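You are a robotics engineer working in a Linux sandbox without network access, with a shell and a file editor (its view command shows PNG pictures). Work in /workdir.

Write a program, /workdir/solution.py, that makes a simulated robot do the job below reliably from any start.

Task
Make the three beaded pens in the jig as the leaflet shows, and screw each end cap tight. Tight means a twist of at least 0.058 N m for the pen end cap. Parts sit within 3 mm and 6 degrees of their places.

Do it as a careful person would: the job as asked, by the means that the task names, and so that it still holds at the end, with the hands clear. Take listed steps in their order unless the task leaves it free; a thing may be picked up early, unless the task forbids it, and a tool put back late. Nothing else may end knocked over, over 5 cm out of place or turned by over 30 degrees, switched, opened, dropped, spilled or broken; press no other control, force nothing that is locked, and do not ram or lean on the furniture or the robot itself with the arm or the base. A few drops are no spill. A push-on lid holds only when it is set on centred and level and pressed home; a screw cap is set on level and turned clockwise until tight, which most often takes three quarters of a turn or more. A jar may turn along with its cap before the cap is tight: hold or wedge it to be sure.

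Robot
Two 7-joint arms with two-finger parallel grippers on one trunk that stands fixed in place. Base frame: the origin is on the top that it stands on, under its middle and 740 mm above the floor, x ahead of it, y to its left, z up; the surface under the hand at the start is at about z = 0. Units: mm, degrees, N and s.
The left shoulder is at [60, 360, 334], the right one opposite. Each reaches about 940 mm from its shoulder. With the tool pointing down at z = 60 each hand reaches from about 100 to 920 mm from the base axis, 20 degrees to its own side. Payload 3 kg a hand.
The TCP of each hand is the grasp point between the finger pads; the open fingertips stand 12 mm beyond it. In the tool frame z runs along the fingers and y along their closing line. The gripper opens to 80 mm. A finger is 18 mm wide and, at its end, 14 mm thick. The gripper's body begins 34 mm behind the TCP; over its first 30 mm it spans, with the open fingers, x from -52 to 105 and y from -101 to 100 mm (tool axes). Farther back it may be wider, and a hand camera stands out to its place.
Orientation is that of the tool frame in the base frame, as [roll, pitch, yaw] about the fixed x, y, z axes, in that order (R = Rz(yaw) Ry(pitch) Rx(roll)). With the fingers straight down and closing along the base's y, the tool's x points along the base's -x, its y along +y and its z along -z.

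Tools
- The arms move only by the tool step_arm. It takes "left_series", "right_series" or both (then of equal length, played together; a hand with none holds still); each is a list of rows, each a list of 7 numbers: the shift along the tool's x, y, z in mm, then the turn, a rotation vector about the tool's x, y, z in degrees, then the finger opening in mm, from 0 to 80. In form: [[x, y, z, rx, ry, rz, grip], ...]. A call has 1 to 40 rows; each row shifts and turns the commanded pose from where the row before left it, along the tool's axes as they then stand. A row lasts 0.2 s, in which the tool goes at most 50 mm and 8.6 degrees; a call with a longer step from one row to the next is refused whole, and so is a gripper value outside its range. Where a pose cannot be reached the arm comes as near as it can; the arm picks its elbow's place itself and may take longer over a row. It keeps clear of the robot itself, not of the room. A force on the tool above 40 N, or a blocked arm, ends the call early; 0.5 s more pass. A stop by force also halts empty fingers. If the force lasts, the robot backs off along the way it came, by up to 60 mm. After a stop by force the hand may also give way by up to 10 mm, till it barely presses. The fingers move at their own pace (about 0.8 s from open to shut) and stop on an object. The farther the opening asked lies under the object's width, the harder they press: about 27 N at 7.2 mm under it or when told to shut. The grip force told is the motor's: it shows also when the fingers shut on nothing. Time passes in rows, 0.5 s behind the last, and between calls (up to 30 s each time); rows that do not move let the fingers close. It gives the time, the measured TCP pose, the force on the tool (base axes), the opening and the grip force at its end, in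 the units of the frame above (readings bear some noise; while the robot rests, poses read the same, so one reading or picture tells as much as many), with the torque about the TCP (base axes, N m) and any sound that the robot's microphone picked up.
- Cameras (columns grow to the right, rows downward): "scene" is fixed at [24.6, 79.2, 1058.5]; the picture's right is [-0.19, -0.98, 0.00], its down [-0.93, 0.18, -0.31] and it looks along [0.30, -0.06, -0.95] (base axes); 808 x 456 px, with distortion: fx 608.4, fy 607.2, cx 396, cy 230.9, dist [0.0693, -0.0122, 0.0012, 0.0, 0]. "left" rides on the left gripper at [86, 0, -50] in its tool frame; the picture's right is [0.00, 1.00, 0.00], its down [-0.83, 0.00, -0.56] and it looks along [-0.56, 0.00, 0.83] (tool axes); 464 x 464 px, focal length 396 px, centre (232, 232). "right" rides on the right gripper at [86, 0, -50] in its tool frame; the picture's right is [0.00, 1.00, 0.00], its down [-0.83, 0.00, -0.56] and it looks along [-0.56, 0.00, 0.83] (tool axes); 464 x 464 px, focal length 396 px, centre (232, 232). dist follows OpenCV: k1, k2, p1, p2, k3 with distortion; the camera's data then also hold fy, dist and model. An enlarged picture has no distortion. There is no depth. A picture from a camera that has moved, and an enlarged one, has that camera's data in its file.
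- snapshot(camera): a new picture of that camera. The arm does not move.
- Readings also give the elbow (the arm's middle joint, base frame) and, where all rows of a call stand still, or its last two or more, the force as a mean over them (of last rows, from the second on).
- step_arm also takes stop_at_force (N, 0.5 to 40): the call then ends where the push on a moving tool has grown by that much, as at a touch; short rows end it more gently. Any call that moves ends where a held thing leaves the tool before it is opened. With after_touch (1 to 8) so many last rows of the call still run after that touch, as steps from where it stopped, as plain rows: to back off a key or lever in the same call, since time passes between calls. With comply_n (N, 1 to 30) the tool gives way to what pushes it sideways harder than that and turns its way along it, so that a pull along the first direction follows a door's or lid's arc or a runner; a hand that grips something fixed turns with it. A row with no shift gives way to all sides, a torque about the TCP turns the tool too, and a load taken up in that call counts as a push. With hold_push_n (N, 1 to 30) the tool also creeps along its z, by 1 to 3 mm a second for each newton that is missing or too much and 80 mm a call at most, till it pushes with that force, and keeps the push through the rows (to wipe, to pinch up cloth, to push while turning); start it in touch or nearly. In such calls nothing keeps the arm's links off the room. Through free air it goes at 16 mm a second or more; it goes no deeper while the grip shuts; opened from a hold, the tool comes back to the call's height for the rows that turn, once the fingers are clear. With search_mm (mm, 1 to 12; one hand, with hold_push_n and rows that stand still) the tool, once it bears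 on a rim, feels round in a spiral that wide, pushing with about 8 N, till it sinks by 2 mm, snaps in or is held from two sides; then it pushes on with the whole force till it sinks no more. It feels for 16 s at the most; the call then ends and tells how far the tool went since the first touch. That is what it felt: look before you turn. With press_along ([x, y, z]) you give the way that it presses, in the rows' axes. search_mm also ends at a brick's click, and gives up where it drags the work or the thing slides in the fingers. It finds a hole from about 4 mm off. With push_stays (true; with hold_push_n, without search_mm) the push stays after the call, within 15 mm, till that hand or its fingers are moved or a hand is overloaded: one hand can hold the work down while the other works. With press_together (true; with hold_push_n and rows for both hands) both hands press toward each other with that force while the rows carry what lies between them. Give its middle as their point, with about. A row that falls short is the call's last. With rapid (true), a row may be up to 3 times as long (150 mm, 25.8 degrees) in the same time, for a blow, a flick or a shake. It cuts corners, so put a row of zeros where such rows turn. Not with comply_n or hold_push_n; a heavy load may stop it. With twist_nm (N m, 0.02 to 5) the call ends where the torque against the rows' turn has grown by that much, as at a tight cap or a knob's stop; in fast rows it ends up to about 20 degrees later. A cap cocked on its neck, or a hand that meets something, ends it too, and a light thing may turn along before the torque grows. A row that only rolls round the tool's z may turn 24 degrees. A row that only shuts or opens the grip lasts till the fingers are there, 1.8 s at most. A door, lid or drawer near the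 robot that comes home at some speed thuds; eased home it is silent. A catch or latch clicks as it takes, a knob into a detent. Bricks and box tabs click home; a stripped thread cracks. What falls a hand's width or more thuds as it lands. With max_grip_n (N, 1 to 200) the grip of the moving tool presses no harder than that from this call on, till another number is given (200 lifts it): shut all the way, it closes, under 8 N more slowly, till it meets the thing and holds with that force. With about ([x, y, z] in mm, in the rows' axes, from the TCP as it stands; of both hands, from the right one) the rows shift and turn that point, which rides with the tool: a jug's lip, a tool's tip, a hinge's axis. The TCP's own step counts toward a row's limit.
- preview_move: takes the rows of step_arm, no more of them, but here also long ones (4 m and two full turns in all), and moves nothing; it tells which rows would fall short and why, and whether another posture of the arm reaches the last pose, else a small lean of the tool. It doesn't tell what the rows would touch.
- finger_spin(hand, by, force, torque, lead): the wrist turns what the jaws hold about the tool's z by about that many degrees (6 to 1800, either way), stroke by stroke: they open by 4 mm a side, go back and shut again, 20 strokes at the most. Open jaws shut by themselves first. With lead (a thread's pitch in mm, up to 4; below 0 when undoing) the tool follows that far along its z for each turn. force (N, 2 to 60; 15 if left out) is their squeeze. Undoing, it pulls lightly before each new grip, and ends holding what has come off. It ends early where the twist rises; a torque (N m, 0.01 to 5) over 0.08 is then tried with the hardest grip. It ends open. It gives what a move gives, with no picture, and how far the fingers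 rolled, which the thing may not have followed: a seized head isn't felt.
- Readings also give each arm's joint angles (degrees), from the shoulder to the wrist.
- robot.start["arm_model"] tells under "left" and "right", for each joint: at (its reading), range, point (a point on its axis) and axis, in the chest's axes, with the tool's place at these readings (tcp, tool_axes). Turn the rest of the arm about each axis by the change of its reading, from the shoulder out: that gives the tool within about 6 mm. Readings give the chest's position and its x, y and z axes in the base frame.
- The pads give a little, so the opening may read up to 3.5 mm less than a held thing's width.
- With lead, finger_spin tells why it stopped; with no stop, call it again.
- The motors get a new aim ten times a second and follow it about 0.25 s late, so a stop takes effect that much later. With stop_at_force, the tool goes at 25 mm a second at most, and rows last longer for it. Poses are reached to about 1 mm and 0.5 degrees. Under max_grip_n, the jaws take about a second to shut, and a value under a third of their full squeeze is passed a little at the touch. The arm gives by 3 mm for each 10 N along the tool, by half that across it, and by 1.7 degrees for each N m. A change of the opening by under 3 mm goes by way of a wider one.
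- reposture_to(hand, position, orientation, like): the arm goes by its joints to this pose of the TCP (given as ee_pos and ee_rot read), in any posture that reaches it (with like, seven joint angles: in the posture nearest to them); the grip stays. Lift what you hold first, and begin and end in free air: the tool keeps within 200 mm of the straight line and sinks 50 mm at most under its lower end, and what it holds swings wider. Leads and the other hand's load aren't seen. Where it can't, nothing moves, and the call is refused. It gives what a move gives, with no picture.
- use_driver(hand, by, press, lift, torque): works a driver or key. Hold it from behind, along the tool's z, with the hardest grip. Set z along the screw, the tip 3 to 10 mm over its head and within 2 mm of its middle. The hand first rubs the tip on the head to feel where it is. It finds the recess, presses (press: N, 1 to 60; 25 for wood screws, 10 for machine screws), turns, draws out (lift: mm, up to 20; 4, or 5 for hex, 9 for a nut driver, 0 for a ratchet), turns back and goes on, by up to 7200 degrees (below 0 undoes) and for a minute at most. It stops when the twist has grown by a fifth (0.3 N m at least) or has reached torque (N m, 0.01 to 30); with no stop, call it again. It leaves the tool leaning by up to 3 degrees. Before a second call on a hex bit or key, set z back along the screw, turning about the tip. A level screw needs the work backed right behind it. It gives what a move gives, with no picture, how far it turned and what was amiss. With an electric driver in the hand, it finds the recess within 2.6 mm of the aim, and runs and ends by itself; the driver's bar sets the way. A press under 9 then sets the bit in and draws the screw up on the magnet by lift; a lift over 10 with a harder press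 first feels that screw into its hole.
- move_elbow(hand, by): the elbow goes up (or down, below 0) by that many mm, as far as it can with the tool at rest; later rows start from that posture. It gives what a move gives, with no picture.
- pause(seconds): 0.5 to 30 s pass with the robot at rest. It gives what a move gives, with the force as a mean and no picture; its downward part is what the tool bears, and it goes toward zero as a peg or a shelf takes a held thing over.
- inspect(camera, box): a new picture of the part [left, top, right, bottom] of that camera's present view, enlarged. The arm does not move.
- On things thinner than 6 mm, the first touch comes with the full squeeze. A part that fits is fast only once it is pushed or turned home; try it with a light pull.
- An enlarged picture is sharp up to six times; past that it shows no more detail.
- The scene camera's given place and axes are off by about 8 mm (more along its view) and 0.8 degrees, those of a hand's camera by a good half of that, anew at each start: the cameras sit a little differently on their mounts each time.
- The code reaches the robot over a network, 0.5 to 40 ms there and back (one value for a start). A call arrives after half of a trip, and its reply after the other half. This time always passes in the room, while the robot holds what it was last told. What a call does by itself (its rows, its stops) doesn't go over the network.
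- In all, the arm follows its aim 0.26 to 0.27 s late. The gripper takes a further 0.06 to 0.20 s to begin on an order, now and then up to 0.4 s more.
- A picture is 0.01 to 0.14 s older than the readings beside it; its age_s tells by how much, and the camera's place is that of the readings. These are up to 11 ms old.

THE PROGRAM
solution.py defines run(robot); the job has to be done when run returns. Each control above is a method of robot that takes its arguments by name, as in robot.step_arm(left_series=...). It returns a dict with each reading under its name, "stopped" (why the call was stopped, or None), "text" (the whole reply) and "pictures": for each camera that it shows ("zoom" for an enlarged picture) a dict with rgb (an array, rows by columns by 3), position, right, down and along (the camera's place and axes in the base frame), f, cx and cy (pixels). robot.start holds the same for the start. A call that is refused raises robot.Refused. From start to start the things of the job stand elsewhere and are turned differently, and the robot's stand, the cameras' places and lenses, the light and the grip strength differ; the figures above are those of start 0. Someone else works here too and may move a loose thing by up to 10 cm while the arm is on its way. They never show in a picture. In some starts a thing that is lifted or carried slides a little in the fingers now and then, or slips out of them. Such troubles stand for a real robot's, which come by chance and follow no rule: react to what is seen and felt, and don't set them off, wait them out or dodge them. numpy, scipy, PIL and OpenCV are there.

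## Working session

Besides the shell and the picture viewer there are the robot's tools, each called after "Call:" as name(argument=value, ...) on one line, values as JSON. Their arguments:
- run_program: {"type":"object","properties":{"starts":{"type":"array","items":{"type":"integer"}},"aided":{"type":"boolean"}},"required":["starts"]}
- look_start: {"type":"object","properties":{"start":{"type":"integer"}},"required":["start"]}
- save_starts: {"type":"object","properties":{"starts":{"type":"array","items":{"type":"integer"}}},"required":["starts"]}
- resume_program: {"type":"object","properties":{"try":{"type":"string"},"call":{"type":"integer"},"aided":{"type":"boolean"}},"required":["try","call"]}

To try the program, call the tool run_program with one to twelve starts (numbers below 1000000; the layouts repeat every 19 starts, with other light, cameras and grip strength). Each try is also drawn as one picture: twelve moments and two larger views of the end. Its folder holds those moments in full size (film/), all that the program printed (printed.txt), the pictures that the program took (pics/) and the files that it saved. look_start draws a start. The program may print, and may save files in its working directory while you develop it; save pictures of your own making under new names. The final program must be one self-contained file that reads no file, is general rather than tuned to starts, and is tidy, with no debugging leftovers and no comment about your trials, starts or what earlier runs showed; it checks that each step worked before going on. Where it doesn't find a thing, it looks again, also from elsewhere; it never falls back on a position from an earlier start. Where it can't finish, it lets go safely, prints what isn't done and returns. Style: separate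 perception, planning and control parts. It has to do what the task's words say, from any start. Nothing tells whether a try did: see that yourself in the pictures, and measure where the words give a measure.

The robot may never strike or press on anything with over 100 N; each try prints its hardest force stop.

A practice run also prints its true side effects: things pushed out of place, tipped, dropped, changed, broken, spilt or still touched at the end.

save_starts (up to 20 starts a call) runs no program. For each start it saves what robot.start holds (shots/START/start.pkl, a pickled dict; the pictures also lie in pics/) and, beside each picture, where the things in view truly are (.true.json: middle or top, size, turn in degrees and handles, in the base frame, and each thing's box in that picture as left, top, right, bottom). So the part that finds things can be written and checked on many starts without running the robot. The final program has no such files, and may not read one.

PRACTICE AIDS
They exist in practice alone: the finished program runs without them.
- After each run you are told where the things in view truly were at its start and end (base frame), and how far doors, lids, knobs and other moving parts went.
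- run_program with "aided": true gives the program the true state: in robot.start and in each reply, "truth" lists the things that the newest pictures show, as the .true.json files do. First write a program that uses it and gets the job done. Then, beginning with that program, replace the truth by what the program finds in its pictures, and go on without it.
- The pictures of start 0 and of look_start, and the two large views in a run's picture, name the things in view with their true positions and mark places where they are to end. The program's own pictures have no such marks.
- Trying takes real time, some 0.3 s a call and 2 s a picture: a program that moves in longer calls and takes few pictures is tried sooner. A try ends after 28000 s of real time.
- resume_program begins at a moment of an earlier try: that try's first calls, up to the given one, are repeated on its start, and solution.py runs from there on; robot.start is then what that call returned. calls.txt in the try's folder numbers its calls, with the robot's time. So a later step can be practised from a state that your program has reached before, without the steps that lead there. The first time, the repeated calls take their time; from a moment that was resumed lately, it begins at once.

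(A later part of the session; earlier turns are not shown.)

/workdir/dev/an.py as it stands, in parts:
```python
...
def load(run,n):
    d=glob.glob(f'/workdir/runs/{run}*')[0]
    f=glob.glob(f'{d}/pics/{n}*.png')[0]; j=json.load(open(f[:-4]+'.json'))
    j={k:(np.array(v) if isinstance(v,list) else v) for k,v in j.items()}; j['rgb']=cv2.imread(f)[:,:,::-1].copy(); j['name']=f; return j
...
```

```bash
cd /workdir && for f in ds lib f3 f4 f5 fit1 s1 e10 base; do echo "#### $f"; cat dev/$f.py; done; cat mont.py
```

```text
#### ds
import pickle,glob,cv2,json,numpy as np,os
np.set_printoptions(precision=2, suppress=True, linewidth=200)
def dataset(d):
    log=pickle.load(open(d+'/log.pkl','rb'))
    fs=[f for f in sorted(glob.glob(d+'/pics/*.png')) if not os.path.basename(f).startswith('000')]
    assert len(fs)==len(log),(len(fs),len(log))
    out=[]
    for f,(cam,tag,q,truth) in zip(fs,log):
        out.append(dict(cam=cam,tag=tag,q=q,truth=truth,file=f))
    return out
def pic(e): return {**e['q'],'rgb':cv2.imread(e['file'])[:,:,::-1].copy()}
STARTS=[0,2,4,8,9,10,11,13,14,16,17,18]
def ds(n): return dataset(f'/workdir/runs/014_start{n}')
def truth(D):
    T={}
    for e in D:
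        for t in e['truth'] or []: T[(t['name'],tuple(t['centre']))]=t
    return list(T.values())
#### lib
import sys,time,glob; sys.path.insert(0,'/workdir')
from dev.ds import *
from mont import mont
exec(''.join(open(f).read() for f in sorted(glob.glob('/workdir/src/[abc]*.py'))))
CAL=pickle.load(open('/workdir/tmp/cal.pkl','rb'))
def cams_of(n):
    c={'left':Camera(),'right':Camera()}
    for h in c: c[h].error,c[h].arm_offset=CAL[n][0][h]
    return c
def plane_view(v,c,ex,ey,half=14,s=20,grid=True):
    a=np.arange(-half,half,1/s); X,Y=np.meshgrid(a,-a)
    uv=v.project(np.array(c)+X[...,None]*np.array(ex)+Y[...,None]*np.array(ey)).astype(np.float32)
    im=cv2.remap(v.rgb,uv[...,0],uv[...,1],cv2.INTER_CUBIC)[:,:,::-1].copy()
    if grid:
        for t in range(-half+1,half):
            k=int((t+half)*s); L=14 if t%5==0 else 6
            cv2.line(im,(k,0),(k,L),(0,255,255)); cv2.line(im,(0,k),(L,k),(0,255,255))
            for u in range(-half+1,half):
                if t%2==0 and u%2==0: cv2.circle(im,(k,int((u+half)*s)),1,(0,0,255) if t and u else (255,0,0),-1)
    return im
def part_views(n,word):
    D=ds(n); c=cams_of(n); out={}
    for e in D:
        if e['tag'][0]=='part' and word in e['tag'][2]: out.setdefault((e['tag'][2],tuple(e['tag'][3])),[]).append(View(pic(e),c[e['cam']],80))
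    return out
def stitched(n,c=None):
    D=ds(n); c=c or cams_of(n); out=[]
    for i,e in enumerate(D):
        if e['tag'][0]=='tile' and e['tag'][2]==0:
            q=[pic(x) for x in D[i:i+4]]
            out.append(View({**q[0],'rgb':np.vstack([np.hstack([q[0]['rgb'],q[1]['rgb']]),np.hstack([q[2]['rgb'],q[3]['rgb']])])},c[e['cam']],80))
    return out
#### f3
exec(open('/workdir/dev/lib.py').read())
FIXED=[Column(np.array([60,360.]),400,72,(0,23)),Column(np.array([60,-360.]),400,72,(0,23)),Column(np.array([4,0.]),400,50)]
def scene_of(n):
    D=ds(n); c=cams_of(n)
    V=[View(pic(e),c[e['cam']],80) for e in D if e['tag'][0]=='view']
    sc=Scene(FIXED); top=[v for v in V if v.axes[2,2]<-0.95]
    find_flat_furniture(sc,top); sc.leaflet=find_leaflet(CAL[n][1],[v for i,v in enumerate(V) if i%8>=3]); sc.pens=read_labels(sc.jig,top)
    return sc
if __name__=='__main__':
  res={}
  for n in STARTS:
    sc=scene_of(n); T=[t for t in truth(ds(n)) if not any(w in t['name'] for w in('board','leaflet','jig','pen barrel'))]
    for at in sc.holders(): sc.parts.append(Part(BARREL,at+[0,0,69],np.eye(3),None))
    t0=time.time(); V=stitched(n); S=[]; scr=sc.screens()
    for v in V: S+=[(s,p) for s,p in round_spots(v) if in_sight(scr,v.eye,p,2) and distance_to(scr,p[None])[0]>3]
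    S.sort(key=lambda x:-x[0]); C=[]
    for s,p in S:
        if all(np.linalg.norm(p-q)>9 for _,q in C): C.append((s,p))
    pegs=sc.pegs()
    out=[]
    for s,p in C:
        t=min(T,key=lambda t:np.linalg.norm(p[:2]-t['centre'][:2])); d=np.linalg.norm(p[:2]-t['centre'][:2])
        out.append(f"{s:.2f}"+(t['name'].replace('round ','').replace('pen end ','')[:3]+f'{d:.0f}' if d<9 else 'P' if distance_to(pegs,p[None])[0]<2 else '?'))
    miss=[t['name'] for t in T if all(np.linalg.norm(p[:2]-t['centre'][:2])>9 for s,p in C)]
    print(n,[p.colour for p in sc.pens]==['pink','teal','black'],'%.1fs'%(time.time()-t0),len(C),' '.join(out[:34]),'MISS',miss)
    res[n]=(sc.peg_board,sc.barrel_board,sc.jig,sc.leaflet,C)
  pickle.dump({n:([(f.p,f.R) for f in r[:4]],r[4]) for n,r in res.items()},open('tmp/cand.pkl','wb'))
#### f4
exec(open('/workdir/dev/f3.py').read().split('if __name__')[0])
K=pickle.load(open('tmp/cand.pkl','rb'))
def cached_scene(n):
    sc=Scene(FIXED,*[Fit(*x) for x in K[n][0]]); sc.pens=[Pen(c,i) for i,c in enumerate(BARREL.colours)]
    for at in sc.holders(): sc.parts.append(Part(BARREL,at+[0,0,69],np.eye(3),None))
    return sc
def small_truth(n): return [t for t in truth(ds(n)) if not any(w in t['name'] for w in('board','leaflet','jig','pen barrel'))]
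if __name__=='__main__':
  FAINT=float(sys.argv[1]); THR=0.12
  for n in STARTS:
    sc=cached_scene(n); T=small_truth(n)
    t0=time.time(); V=stitched(n); S=[]
    for v in V: S+=round_spots(sc,v)
    S.sort(key=lambda x:-x[0]); C=[]
    for s,p in S:
        if all(np.linalg.norm((p-q)[:2])>10 for _,q in C): C.append((s,p))
    pegs=sc.pegs(); out=[]
    for s,p in C:
        t=min(T,key=lambda t:np.linalg.norm(p[:2]-t['centre'][:2])); d=np.linalg.norm(p[:2]-t['centre'][:2])
        out.append(f"{s:.2f}"[1:]+(t['name'].replace('round ','').replace('pen end ','')[:3]+f'{d:.0f}' if d<9 else 'P' if distance_to(pegs,p[None])[0]<2 else '?'))
    miss=[t['name'] for t in T if all(np.linalg.norm(p[:2]-t['centre'][:2])>9 for s,p in C)]
    print(n,'%.1fs'%(time.time()-t0),len(C),' '.join(out[7:26]),'MISS',miss)
#### f5
exec(open('/workdir/dev/f4.py').read().split("if __name__=='__main__':\n  FAINT")[0])
for n in map(int,sys.argv[1:]):
    sc=cached_scene(n); T=small_truth(n); V=stitched(n)
    for v in V: v.camera.doubt=3.
    t0=time.time(); sc.parts=find_barrels(sc,V); t1=time.time()
    print(n,'barrels',[(round(p.support,2),p.tip.round(1).tolist(),round(bearing(p.R[:,0]))) for p in sc.parts],[[round(q.p[1]) for q in sc.candidates(BARREL,c)] for c in BARREL.colours],'%.1fs'%(t1-t0))
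    P=find_small_parts(sc,V,lambda p:True,28); sc.parts+=P
    o=''
    for kind in (ROUND,WOODEN,LANTERN,DAISY,CAP):
        for c in kind.colours:
            L=sc.candidates(kind,c); o+=f' {c[:3]}:'
            for q in L:
                t=min(T,key=lambda t:np.linalg.norm(q.p[:2]-t['centre'][:2])); d=np.linalg.norm(q.p[:2]-t['centre'][:2])
                good=d<4 and (c in t['name'] if kind is ROUND else kind.name.split()[0] in t['name'])
                o+=f'{q.support:.2f}'[1:]+('' if good else f'!{t["name"][:9]}{d:.0f}' if d<12 else '?')
    print(n,len(P),o,'%.1fs'%(time.time()-t1))
#### fit1
exec(open('/workdir/dev/lib.py').read())
SH={'round':(round_bead_shape(),directions(15,90)),'wooden':(wooden_bead_shape(),directions(18,90)),'lantern':(lantern_shape(),spun(directions(18,90),(0,15,30))),
    'cap':(cap_shape(),directions(18,180)),'daisy':(daisy_shape(),daisy_turns())}
def draw(shape,patch,f,size=260):
    s=size/(34/patch.mm_per_px); c=patch.project(f.p)
    M=np.array([[s,0,size/2-s*c[0]],[0,s,size/2-s*c[1]]]); im=cv2.warpAffine(patch.rgb[:,:,::-1].copy(),M,(size,size),flags=cv2.INTER_CUBIC)
    at,px,nr,w=patch.edges_of(shape,f.p,f.R)
    if len(at):
        o,wo=patch.nearest_edges(px,nr,0.22)
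        for q,x in zip((px-c)*s+size/2,wo): cv2.circle(im,(int(q[0]*16),int(q[1]*16)),14,(0,int(255*x),int(255*(1-x))) ,-1,cv2.LINE_AA,4)
    return im
if __name__=='__main__':
    word=sys.argv[1]; rng=np.random.default_rng(0); ims=[]; res=[]
    for n in STARTS:
        T={(t['name'],tuple(t['centre'])):t for t in truth(ds(n))}
        for k,V in part_views(n,word).items():
            t=T[k]; c=np.array(k[1]); V=V[:3]
            if len(V)<2 or (word=='round' and not t['tilt']%180 and rng.random()<0.75): continue
            shape,turns=SH[word]; p0=c+rng.uniform(-3,3,3); t0=time.time()
            P=[Patch(v,p0,22) for v in V]
            H=search(shape,P,p0,turns,shift_grid(5,0.7,np.arange(-4,4.1,1.3)),5); t1=time.time()
            f=max((refine(shape,P,*h) for h in H),key=lambda f:f.evidence)
            tilt=angle_between(f.R[:,2],UP); tt=t['tilt']
            if word!='cap': tilt,tt=min(tilt,180-tilt),min(tt,180-tt)
            print(n,k[0][-12:],len(V),'err',f.p-c,'tilt %.0f/%d'%(tilt,tt),'yaw %.1f'%wrap(bearing(f.R[:,0])-t['yaw'],180 if word=='daisy' else 45) if word in('daisy','lantern') else '','sup %.2f ev %.0f'%(f.support,f.evidence),'%.1f+%.1fs'%(t1-t0,time.time()-t1))
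            ims+=[draw(shape,p,f) for p in P[:2]]; res.append((n,k,f.p,f.R))
    mont(ims[:36],'tmp/a.png',6,260); pickle.dump(res,open(f'tmp/fit_{word}.pkl','wb'))
#### s1
import pickle,time
def run(robot):
    rd=dict(robot.start); arms={h:Arm(robot,h,rd) for h in('left','right')}; log=[]; T={}
    def park(a): return Pose(np.array([250,600*a.side,450.]),50*a.side,0)
    for a in arms.values():
        a.move(a.aim.at_height(400)); 
    for a in arms.values(): a.move(park(a))
    def keep(r,cam,tag):
        q=r['pictures']['zoom' if 'zoom' in r['pictures'] else cam]
        log.append((cam,tag,{k:v for k,v in q.items() if k!='rgb'},r.get('truth'))); return q
    a=arms['left']; keep(a.call('snapshot',camera='scene'),'scene','scene')
    views=[((260,500,0),55,34,400),((450,420,0),-10,34,400),((230,250,0),-20,34,400),((430,170,0),30,34,400),
           ((480,60,40),-70,0,400),((250,30,0),-70,34,400),((480,0,40),0,-15,380),((480,40,40),45,5,400)]
    for h,a in arms.items():
        for k,(t,yaw,tilt,d) in enumerate(views):
            P=Pose.looking_at(np.array(t)*[1,a.side,1],yaw*a.side,tilt,d)
            ok=a.move(P)
            if not ok or np.linalg.norm(a.p-P.p)>1.5: print(h,k,ok,(a.p-P.p).round(1),a.read('joint angles'))
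            r=a.call('snapshot',camera=h); q=keep(r,h,('view',k))
            for i,b in enumerate([(0,0,232,232),(232,0,464,232),(0,232,232,464),(232,232,464,464)]):
                if tilt==34: keep(a.call('inspect',camera=h,box=list(b)),h,('tile',k,i))
            for t in r['truth']:
                if any(w in t['name'] for w in('board','leaflet','jig','pen barrel')): continue
                v=np.array(t['centre'])-q['position']; z=v@q['along']; u=232+q['f']*(v@q['right'])/z; w=232+q['f']*(v@q['down'])/z
                if 20<u<444 and 20<w<444 and not (w>335 and abs(u-232)>130) and (tilt==34 or z<430):
                    u,w=int(np.clip(u,39,425)),int(np.clip(w,39,425))
                    keep(a.call('inspect',camera=h,box=[u-39,w-39,u+39,w+39]),h,('part',k,t['name'],t['centre']))
        a.move(park(a))
    a,b=arms['left'],arms['right']
    b.move(Pose(np.array([380,-200,400.]),0,0),opening=20)
    a.move(Pose.looking_at([380,-200,450],-90,-56,450))
    keep(a.call('inspect',camera='left',box=[132,132,332,332]),'left',('hand',b.p,b.R))
    b.move(Pose(np.array([380,-200,400.]),-90,0),opening=20)
    keep(a.call('inspect',camera='left',box=[112,112,352,352]),'left',('hand',b.p,b.R))
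    pickle.dump(log,open('log.pkl','wb')); print(len(log),rd['left_joint angles']); print(' '*2500)
#### e10
def run(robot):
    b=Bot2(robot); h='right'
    def mom(n=6):
        m=[b.call('pause',seconds=0.5)[h+'_moment'][2] for i in range(n)]
        return '%.3f+-%.3f'%(np.mean(m),np.std(m))
    P=min([t['centre'] for t in robot.start['truth'] if 'cap' in t['name']],key=lambda c:np.hypot(c[0]-260,c[1]))[:2]
    b.up()
    b.mv('left',[300,620,330],ori(45))
    b.mv(h,[380,-225,200],ori(),g=14)
    b.fine(h,[380,-225,155]); b.rel(h,[0,0,-29],mm=10)
    b.rel(h,[0,0,0],g=0,rest=2)
    b.mv(h,[380,-225,190],mm=20)
    b.mv(h,[343,-100,200],ori(0),rest=0)
    b.fine(h,[343,70,172])
    b.rel(h,[0,0,-46],mm=3,stop_at_force=4)
    b.mv(h,b.pose(h)[0],g=14,rest=2)
    b.rel(h,[0,0,70])
    b.mv(h,[*P,200],ori(0),g=24)
    b.mv(h,[*P,40])
    b.fine(h,[*P,14])
    b.rel(h,[0,0,0],g=0,rest=2,max_grip_n=15); off=b.pose(h)[0]-[*P,0]
    b.mv(h,[*P,200])
    b.mv(h,[343,70,175],ori(0)); b.zoom(h,(232,350),80)
    print('fine',b.fine(h,[343+off[0],70,166]))
    r=b.rel(h,[0,0,-10],mm=1,stop_at_force=3)
    print('cap bottom',b.pose(h)[0][2]-off[2])
    if b.pose(h)[0][2]-off[2]>147:
        r=b.call('step_arm',right_series=[[0,0,0,0,0,0,0]]*2,hold_push_n=5,search_mm=2); short(r)
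    b.zoom(h,(232,350),80)
    r=b.call('snapshot',camera=h); print(tr(r,'pink pen','cap'))
    var=int(robot.start['pictures']['left']['rgb'].sum())%3
    tq=[0.05,0.07,0.08][var]
    def st(r):
        c=[t for t in r['truth'] if 'cap' in t['name'] and t['centre'][2]>50][0]; p=[t for t in r['truth'] if 'pink pen' in t['name']][0]
        return int(p['yaw']),int((c['yaw']-p['yaw'])%360)
    for k in range(3):
        r=b.call('finger_spin',hand=h,by=1440,force=20,torque=tq,lead=0.7); print('SPIN',tq,r['stopped'],r['fingers rolled'],r['strokes'],r['time'])
        r2=b.call('snapshot',camera=h); print('ST',st(r2))
        if r['stopped']: break
    b.call('step_arm',right_series=[[0,0,0,0,0,0,0]],max_grip_n=200)
    log=[]
    for k in range(24):
        r=b.call('step_arm',right_series=[[0,0,0,0,0,1.2,0]]); log.append((*st(r),r[h+'_moment'][2]))
        if len(log)>5 and np.mean([x[2] for x in log[-6:]])>0.066: break
    print('CW',r[h+'_gripper_force'],log)
    b.call('step_arm',right_series=[[0,0,0,0,0,0,22]]); r=b.call('pause',seconds=1); print('ST',st(r))
    b.call('step_arm',right_series=[[0,0,0,0,0,0,0]]); log=[]
    for k in range(50):
        r=b.call('step_arm',right_series=[[0,0,0,0,0,-1.5,0]]); log.append((*st(r),r[h+'_moment'][2]))
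    print('CCW',log)
    print(' '*2500)
#### base
import time, json, pickle
import numpy as np, cv2
from scipy.spatial.transform import Rotation as Rot
np.set_printoptions(precision=2, suppress=True, linewidth=200)
def rpy(a): return Rot.from_euler('xyz', a, degrees=True).as_matrix()
def Rz(a): return Rot.from_euler('z', a, degrees=True).as_matrix()
def Ry(a): return Rot.from_euler('y', a, degrees=True).as_matrix()
def Rx(a): return Rot.from_euler('x', a, degrees=True).as_matrix()
DOWN=np.diag([-1.,1,-1])
def ori(yaw=0,tilt=0): return Rz(yaw)@DOWN@Ry(tilt)
class Bot:
    def __init__(s, robot):
        s.r=robot; s.last=robot.start; s.grip={h:robot.start[h+'_grip_width'] for h in('left','right')}
        s.grip={h:min(80,v) for h,v in s.grip.items()}
    def pose(s,h): return np.array(s.last[h+'_ee_pos']), rpy(s.last[h+'_ee_rot'])
    def rows(s,h,p,R,g=None,mm=40,deg=8,start=None):
        p0,R0=start or s.pose(h); g=s.grip[h] if g is None else g
        rv=Rot.from_matrix(R0.T@R).as_rotvec(degrees=True)
        n=int(max(1,np.ceil(np.linalg.norm(p-p0)/mm),np.ceil(np.linalg.norm(rv)/deg)))
        out=[];Rc=R0
        for i in range(n):
            out.append([*(Rc.T@(p-p0)/n),*(rv/n),g]); Rc=Rc@Rot.from_rotvec(rv/n,degrees=True).as_matrix()
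        s.grip[h]=g
        return [[float(v) for v in r] for r in out]
    def call(s,name,**k):
        t=time.time(); r=getattr(s.r,name)(**k)
        if 'left_ee_pos' in r or 'right_ee_pos' in r: s.last={**s.last,**r}
        s.dt=time.time()-t
        return r
    def go(s,h,p,R=None,g=None,mm=40,deg=8,quiet=False,**k):
        p=np.array(p,float); R=s.pose(h)[1] if R is None else R
        r=s.call('step_arm',**{h+'_series':s.rows(h,p,R,g,mm,deg)},**k)
        pp,RR=s.pose(h)
        if not quiet: print('go',h,p,'err',pp-p,Rot.from_matrix(RR@R.T).as_rotvec(degrees=True),'F',r[h+'_force'],'w',r[h+'_grip_width'],r[h+'_gripper_force'],'stop',r['stopped'],'t',r['time'],'dt %.1f'%s.dt, list(r['pictures']))
        return r
    def mv(s,h,p,R=None,g=None,mm=40,deg=8,rest=2,quiet=True,**k):
        p=np.array(p,float); R=s.pose(h)[1] if R is None else R
        rows=s.rows(h,p,R,g,mm,deg); rows+=[[0,0,0,0,0,0,rows[-1][6]]]*rest
        r=s.call('step_arm',**{h+'_series':rows},**k)
        pp,RR=s.pose(h)
        extra={k:v for k,v in r.items() if not k.startswith(('left_','right_','chest','truth','pictures','text','time','stopped','right joints','left joints'))}
        if not quiet or r['stopped'] or np.linalg.norm(pp-p)>1.5 or extra: print('mv',h,p,'err',pp-p,Rot.from_matrix(RR@R.T).as_rotvec(degrees=True),'F',r[h+'_force'],'w',r[h+'_grip_width'],r[h+'_gripper_force'],'stop',r['stopped'],'t',r['time'],extra)
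        return r
    def look(s,h,target,R,dist,**k):
        cam=np.array([86,0,-50.]); al=np.array([-.5623,0,.8269])
        return s.mv(h,np.array(target)-R@(cam+al*dist),R,**k)
    def snap(s,h): return s.call('snapshot',camera=h)['pictures'][h]
    def zoom(s,h,c=(232,232),half=58): return s.call('inspect',camera=h,box=[int(c[0]-half),int(c[1]-half),int(c[0]+half),int(c[1]+half)])['pictures']['zoom']
    def up(s):
        for h,y in (('left',380),('right',-380)):
            p=s.pose(h)[0]; s.mv(h,[p[0],p[1],380],ori(),rest=0); s.mv(h,[400,y,380],ori())
class Bot2(Bot):
    """tracks the commanded pose"""
    def __init__(s,robot):
        super().__init__(robot); s.cmd={h:s.pose(h) for h in('left','right')}; s.log=[]
    def mv(s,h,p,R=None,g=None,mm=40,deg=8,rest=1,quiet=True,**k):
        p=np.array(p,float); R=s.cmd[h][1] if R is None else R
        rows=s.rows(h,p,R,g,mm,deg,start=s.cmd[h]); rows+=[[0,0,0,0,0,0,rows[-1][6]]]*rest
        r=s.call('step_arm',**{h+'_series':rows},**k)
        pp,RR=s.pose(h)
        extra={k:v for k,v in r.items() if not k.startswith(('left_','right_','chest','truth','pictures','text','time','stopped','right joints','left joints','stops so'))}
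        s.cmd[h]=(p,R) if not r['stopped'] and np.linalg.norm(pp-p)<8 else (pp,RR)
        if not quiet or r['stopped'] or np.linalg.norm(pp-p)>3 or extra: print('mv',h,p,'err',pp-p,Rot.from_matrix(RR@R.T).as_rotvec(degrees=True),'F',r[h+'_force'],'w',r[h+'_grip_width'],r[h+'_gripper_force'],'stop',r['stopped'],'t',r['time'],extra)
        return r
    def rel(s,h,d,**k): return s.mv(h,s.cmd[h][0]+np.array(d,float),**k)
    def snap(s,h):
        q=s.call('snapshot',camera=h)['pictures'][h]
        if h!='scene':
            p,R=s.pose(h); s.log.append((h,p,R,s.last[h+'_joint angles'],s.last[h+'_grip_width'],{k:v for k,v in q.items() if k!='rgb'})); pickle.dump(s.log,open('log.pkl','wb'))
        return q
    def fine(s,h,p,tol=0.35,n=5):
        p=np.array(p,float); s.mv(h,p+[0,0,1.5]); s.mv(h,p,rest=0)
        for i in range(n):
            e=p-s.pose(h)[0]
            if np.hypot(*e[:2])<tol: break
            s.rel(h,e*[.8,.8,0],rest=0)
        return p-s.pose(h)[0]
def tr(r,*names):
    return ' '.join('%s %s %s t%s;'%(t['name'][-8:],t['centre'],t['yaw'],t['tilt']) for t in r.get('truth',[]) if any(n in t['name'] for n in names) and t['centre'][2]>50)
def short(r): print({k:v for k,v in r.items() if not k.startswith(('left_','chest','truth','pictures','text','right_j','right_el','right j','stops'))})
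import sys,cv2,glob,numpy as np,os
def mont(files,out,cols=3,h=464,label=True):
    ims=[]
    for f in files:
        im=cv2.imread(f) if isinstance(f,str) else f
        s=h/im.shape[0]; im=cv2.resize(im,(int(im.shape[1]*s),h),interpolation=cv2.INTER_AREA if s<1 else cv2.INTER_CUBIC)
        if isinstance(f,str) and label: cv2.putText(im,os.path.basename(f)[:-4],(3,14),0,0.5,(0,255,255),1)
        ims.append(im)
    rows=[np.hstack(ims[i:i+cols]) for i in range(0,len(ims),cols)]
    W=max(r.shape[1] for r in rows)
    cv2.imwrite(out,np.vstack([np.pad(r,((0,0),(0,W-r.shape[1]),(0,0))) for r in rows]))
if __name__=='__main__':
    d=sys.argv[1]
    if not os.path.isdir(d): d=sorted(glob.glob('/workdir/runs/*'))[-1] if d=='last' else glob.glob(f'/workdir/runs/{d}*')[0]
    cols=int(sys.argv[2]); h=int(sys.argv[3]); fs=[]
    for p in sys.argv[4:]: fs+=sorted(glob.glob(f'{d}/pics/{p}*.png')) or sorted(glob.glob(f'{d}/{p}*.png'))
    mont(fs,'/workdir/tmp/a.png',cols,h)
```

```bash
cd /workdir && ls shots shots/0 shots/0/pics start0/pics runs/014_start4 runs/014_start4/film; cat runs/013_start0/printed.txt | cut -c1-400 | head -20; python3 -c "
import pickle
s=pickle.load(open('shots/0/start.pkl','rb'))
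print(s.keys()); print(s['arm_model']['left'])
"; cat shots/4/pics/000_scene.true.json | head -60
```

```text
runs/014_start4:
calls.txt
film
film.png
log.pkl
pics
printed.txt
solution.py

runs/014_start4/film:
00_0s.png
01_6s.png
02_10s.png
03_22s.png
04_28s.png
05_35s.png
06_41s.png
07_47s.png
08_54s.png
09_67s.png
10_76s.png
11_79s.png

shots:
0
1
10
11
12
13
14
15
16
17
18
2
3
4
5
6
7
8
9

shots/0:
pics
start.pkl

shots/0/pics:
000_left.json
000_left.png
000_left.true.json
000_right.json
000_right.png
000_right.true.json
000_scene.json
000_scene.png
000_scene.true.json

start0/pics:
000_left.json
000_left.png
000_right.json
000_right.png
000_scene.json
000_scene.png
mv right [343.    70.48 126.  ] err [ 0.3  -0.08  3.4 ] [ 0.   0.1 -0.1] F [0.5, -0.4, 1.9] w 2.2 27.0 stop stopped in row 16 (right hand): the force on the tool changed by as much as was asked; the commanded pose now lies on the row's line, as far along as the tool got t 27.0 {}
mv right [260.   2. 200.] err [ 0.7 -1.3  2.9] [ 0.1 -0.  -0.1] F [0.4, -0.5, 0.6] w 24.5 0.1 stop None t 30.8 {}
fine [-0.1  0.2 -0.4]
mv right [342.18  69.92 156.  ] err [0.32 0.38 4.  ] [-0.1 -0.2 -0. ] F [0.1, 0.3, 0.3] w 12.2 13.7 stop stopped in row 9 (right hand): the force on the tool changed by as much as was asked; the commanded pose now lies on the row's line, as far along as the tool got t 50.5 {}
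cap bottom 145.5
n barrel [343.0, 70.0, 81.0] -90.0 t0;  end cap [343.0, 70.0, 153.0] -157.0 t0;
SPIN 0.07 None 1110.0 7 118.0
ST (-92, 305)
SPIN 0.07 the twist at the wrist rose to the torque asked for 19.0 2 138.1
ST (-94, 296)
CW 27.0 [(-95, 296, -0.01), (-96, 296, 0.05), (-98, 296, 0.03), (-99, 296, 0.0), (-100, 296, 0.02), (-101, 296, 0.03), (-102, 296, 0.03), (-103, 296, 0.06), (-104, 295, 0.03), (-104, 294, 0.04), (-105, 294, 0.06), (-105, 293, 0.08), (-106, 293, 0.0), (-108, 293, 0.09), (-109, 293, 0.08), (-110, 293, 0.08), (-111, 293, 0.05), (-112, 293, 0.07), (-113, 293, 0.07)]
ST (-102, 294)
CCW [(-98, 293, -0.02), (-97, 293, 0.0), (-95, 293, -0.01), (-94, 293, 0.02), (-93, 294, 0.03), (-91, 293, -0.02), (-89, 293, 0.0), (-88, 294, -0.01), (-86, 293, -0.01), (-85, 293, -0.03), (-83, 293, 0.0), (-82, 293, -0.05), (-80, 293, 0.01), (-79, 293, -0.04), (-78, 294, -0.01), (-77, 294, -0.05), (-76, 294, -0.07), (-75, 295, -0.03), (-75, 296, -0.05), (-74, 297, -0.04), (-74, 298, -0.08), (-74,
                                                                                                                                                                                                                                                                                                                                                                                                                
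dict_keys(['stopped', 'text', 'time', 'left_ee_pos', 'left_ee_rot', 'left_force', 'left_moment', 'left_grip_width', 'left_gripper_force', 'left_joint angles', 'left_elbow', 'right_ee_pos', 'right_ee_rot', 'right_force', 'right_moment', 'right_grip_width', 'right_gripper_force', 'right_joint angles', 'right_elbow', 'chest position', 'chest axes', 'pictures', 'arm_model'])
{'at': [12.34, -14.01, 8.19, 131.34, 2.23, 62.55, 19.26], 'range': [[-164.0, 164.0], [-99.0, 99.0], [-164.0, 164.0], [6.0, 174.0], [-164.0, 164.0], [-33.0, 179.0], [-209.0, 119.0]], 'point': [[60.0, 360.0, 0.0], [60.0, 360.0, 0.0], [-14.7, 376.3, 306.6], [60.2, 347.9, 326.4], [416.7, 220.0, 222.5], [416.7, 220.0, 222.5], [499.7, 190.9, 115.5]], 'axis': [[0.0, 0.0, -1.0], [0.2136, 0.9769, 0.0], [0.2365, -0.0517, -0.9703], [0.3465, 0.9374, 0.0345], [-0.8377, 0.2927, 0.461], [0.3299, 0.944, 0.0], [0.0, 0.0, 1.0]], 'slides': [False, False, False, False, False, False, False], 'tcp': [499.7, 190.9, 15.5], 'tool_axes': [[-1.0, 0.0, 0.0], [0.0, 1.0, 0.0], [0.0, 0.0, -1.0]]}
{"time_s": 0.0, "things": [{"name": "pen beading jig", "centre": [279.0, 71.0, 24.0], "size": [190.0, 85.0, 48.0], "yaw": 93.0, "tilt": 0, "foot_top_z": [0.0, 48.0], "box": [304, 279, 425, 368]}, {"name": "pink pen barrel", "centre": [380.0, -175.0, 77.0], "size": [12.0, 13.0, 138.0], "yaw": -90.0, "tilt": 0, "foot_top_z": [8.0, 146.0], "box": [522, 301, 541, 347]}, {"name": "round green bead", "centre": [392.0, 273.0, 15.0], "size": [17.0, 17.0, 15.0], "yaw": -45.0, "tilt": 0, "foot_top_z": [8.0, 23.0], "box": [313, 223, 322, 232]}, {"name": "daisy bead", "centre": [204.0, 165.0, 11.0], "size": [22.0, 10.0, 22.0], "yaw": 27.0, "tilt": 0, "foot_top_z": [0.0, 22.0], "box": [287, 315, 297, 328]}, {"name": "round pink bead", "centre": [361.0, 482.0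, 7.0], "size": [17.0, 17.0, 15.0], "yaw": -42.0, "tilt": 0, "foot_top_z": [0.0, 15.0], "box": [225, 191, 234, 199]}, {"name": "teal pen barrel", "centre": [380.0, -235.0, 77.0], "size": [12.0, 13.0, 138.0], "yaw": -90.0, "tilt": 0, "foot_top_z": [8.0, 146.0], "box": [558, 321, 580, 368]}, {"name": "round orange bead", "centre": [483.0, 337.0, 8.0], "size": [17.0, 17.0, 15.0], "yaw": -171.0, "tilt": 45, "foot_top_z": [-5.0, 21.0], "box": [320, 187, 328, 195]}, {"name": "wooden barrel bead", "centre": [203.0, 71.0, 11.0], "size": [18.0, 18.0, 22.0], "yaw": -53.0, "tilt": 0, "foot_top_z": [0.0, 22.0], "box": [329, 343, 341, 359]}, {"name": "round blue bead", "centre": [304.0, 497.0, 7.0], "size": [17.0, 17.0, 15.0], "yaw": -73.0, "tilt": 0, "foot_top_z": [0.0, 15.0], "box": [198, 203, 207, 211]}, {"name": "black pen barrel", "centre": [380.0, -115.0, 77.0], "size": [12.0, 13.0, 138.0], "yaw": -90.0, "tilt": 0, "foot_top_z": [8.0, 146.0], "box": [489, 282, 503, 328]}, {"name": "round red bead", "centre": [261.0, 382.0, 16.0], "size": [17.0, 17.0, 15.0], "yaw": -115.0, "tilt": 81, "foot_top_z": [4.0, 27.0], "box": [221, 238, 231, 247]}, {"name": "gold lantern bead", "centre": [339.0, 345.0, 19.0], "size": [21.0, 21.0, 22.0], "yaw": 107.0, "tilt": 0, "foot_top_z": [8.0, 30.0], "box": [264, 220, 276, 232]}, {"name": "round purple bead", "centre": [216.0, 273.0, 8.0], "size": [17.0, 17.0, 15.0], "yaw": 72.0, "tilt": 99, "foot_top_z": [-4.0, 19.0], "box": [246, 284, 256, 293]}, {"name": "pen end cap", "centre": [181.0, -43.0, 8.0], "size": [13.0, 13.0, 15.0], "yaw": 48.0, "tilt": 0, "foot_top_z": [0.0, 15.0], "box": [379, 395, 388, 407]}, {"name": "pen end cap", "centre": [276.0, -114.0, 16.0], "size": [13.0, 13.0, 15.0], "yaw": 87.0, "tilt": 0, "foot_top_z": [8.0, 23.0], "box":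 [453, 372, 462, 384]}, {"name": "round yellow bead", "centre": [393.0, 415.0, 20.0], "size": [17.0, 17.0, 15.0], "yaw": -91.0, "tilt": 0, "foot_top_z": [13.0, 28.0], "box": [260, 191, 268, 199]}]}
```

View /workdir/start0/pics/000_scene.png

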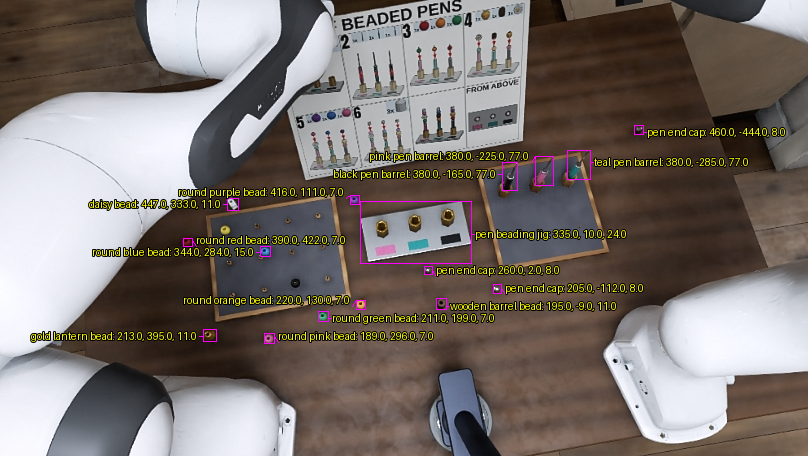

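```bash
cd /workdir && df -h . | tail -1; du -sh runs; ls runs/014_start4/pics | head -12; head -12 runs/014_start4/calls.txt | cut -c1-200; python3 - <<'E'
import cv2
print(cv2.imread('/workdir/runs/014_start4/pics/'+sorted(__import__('os').listdir('/workdir/runs/014_start4/pics'))[11]) is None)
E
cat runs/014_start4/printed.txt | cut -c1-300; sed -n 1,200p dev/kin.py | head -40
```

```text
/dev/vda        252G  2.0G   80G   3% /
505M	runs
000_left.json
000_left.png
000_right.json
000_right.png
000_scene.json
000_scene.png
006_scene.json
006_scene.png
008_left.json
008_left.png
009_zoom.json
009_zoom.png
1 1.8 s step_arm
2 3.5 s step_arm
3 6.3 s step_arm
4 10.4 s step_arm
5 10.4 s snapshot
6 12.6 s step_arm
7 12.6 s snapshot
8 12.6 s inspect
9 12.6 s inspect
10 12.7 s inspect
11 12.7 s inspect
12 12.7 s inspect
False
right 5 True [-1.7 -0.2  0.2] [43.9, 1.1, 19.5, 118.5, -4.2, 94.5, -5.7]
96 [69.2, -65.2, -42.3, 151.2, 7.5, 48.7, -58.4]
                                                                                                                                                                                                                                                                                                            
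class Kin:
    def __init__(s, m, chest):
        s.at=np.radians(m['at']); s.lim=np.radians(m['range']); s.pt=np.array(m['point'])+chest; s.ax=np.array(m['axis']); s.ax/=np.linalg.norm(s.ax,axis=1)[:,None]
        s.tcp=np.array(m['tcp'])+chest; s.R0=np.array(m['tool_axes']).T
        s.K=[np.array([[0,-a[2],a[1]],[a[2],0,-a[0]],[-a[1],a[0],0]]) for a in s.ax]
    def fk(s,q):
        R=np.eye(3);t=np.zeros(3);P=[];A=[]
        for i in range(7):
            P.append(R@s.pt[i]+t);A.append(R@s.ax[i])
            d=q[i]-s.at[i];Ri=np.eye(3)+np.sin(d)*s.K[i]+(1-np.cos(d))*s.K[i]@s.K[i]
            t=t+R@(s.pt[i]-Ri@s.pt[i]);R=R@Ri
        return R@s.tcp+t,R@s.R0,np.array(P),np.array(A)
    def ik(s,p,R,q,it=60):
        q=np.array(q,float)
        for _ in range(it):
            pp,RR,P,A=s.fk(q)
            e=np.r_[p-pp,200*Rot.from_matrix(R@RR.T).as_rotvec()]
            if np.linalg.norm(e)<0.2: return q,0.
            J=np.vstack([np.cross(A,pp-P).T,200*A.T])
            dq=J.T@np.linalg.solve(J@J.T+100*np.eye(6),e)
            hit=((q<=s.lim[:,0]+1e-6)&(dq<0))|((q>=s.lim[:,1]-1e-6)&(dq>0))
            if hit.any():
                J[:,hit]=0; dq=J.T@np.linalg.solve(J@J.T+100*np.eye(6),e)
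            dq*=min(1,0.3/np.abs(dq).max())
            q=np.clip(q+dq,s.lim[:,0],s.lim[:,1])
        return q,np.linalg.norm(e)
```

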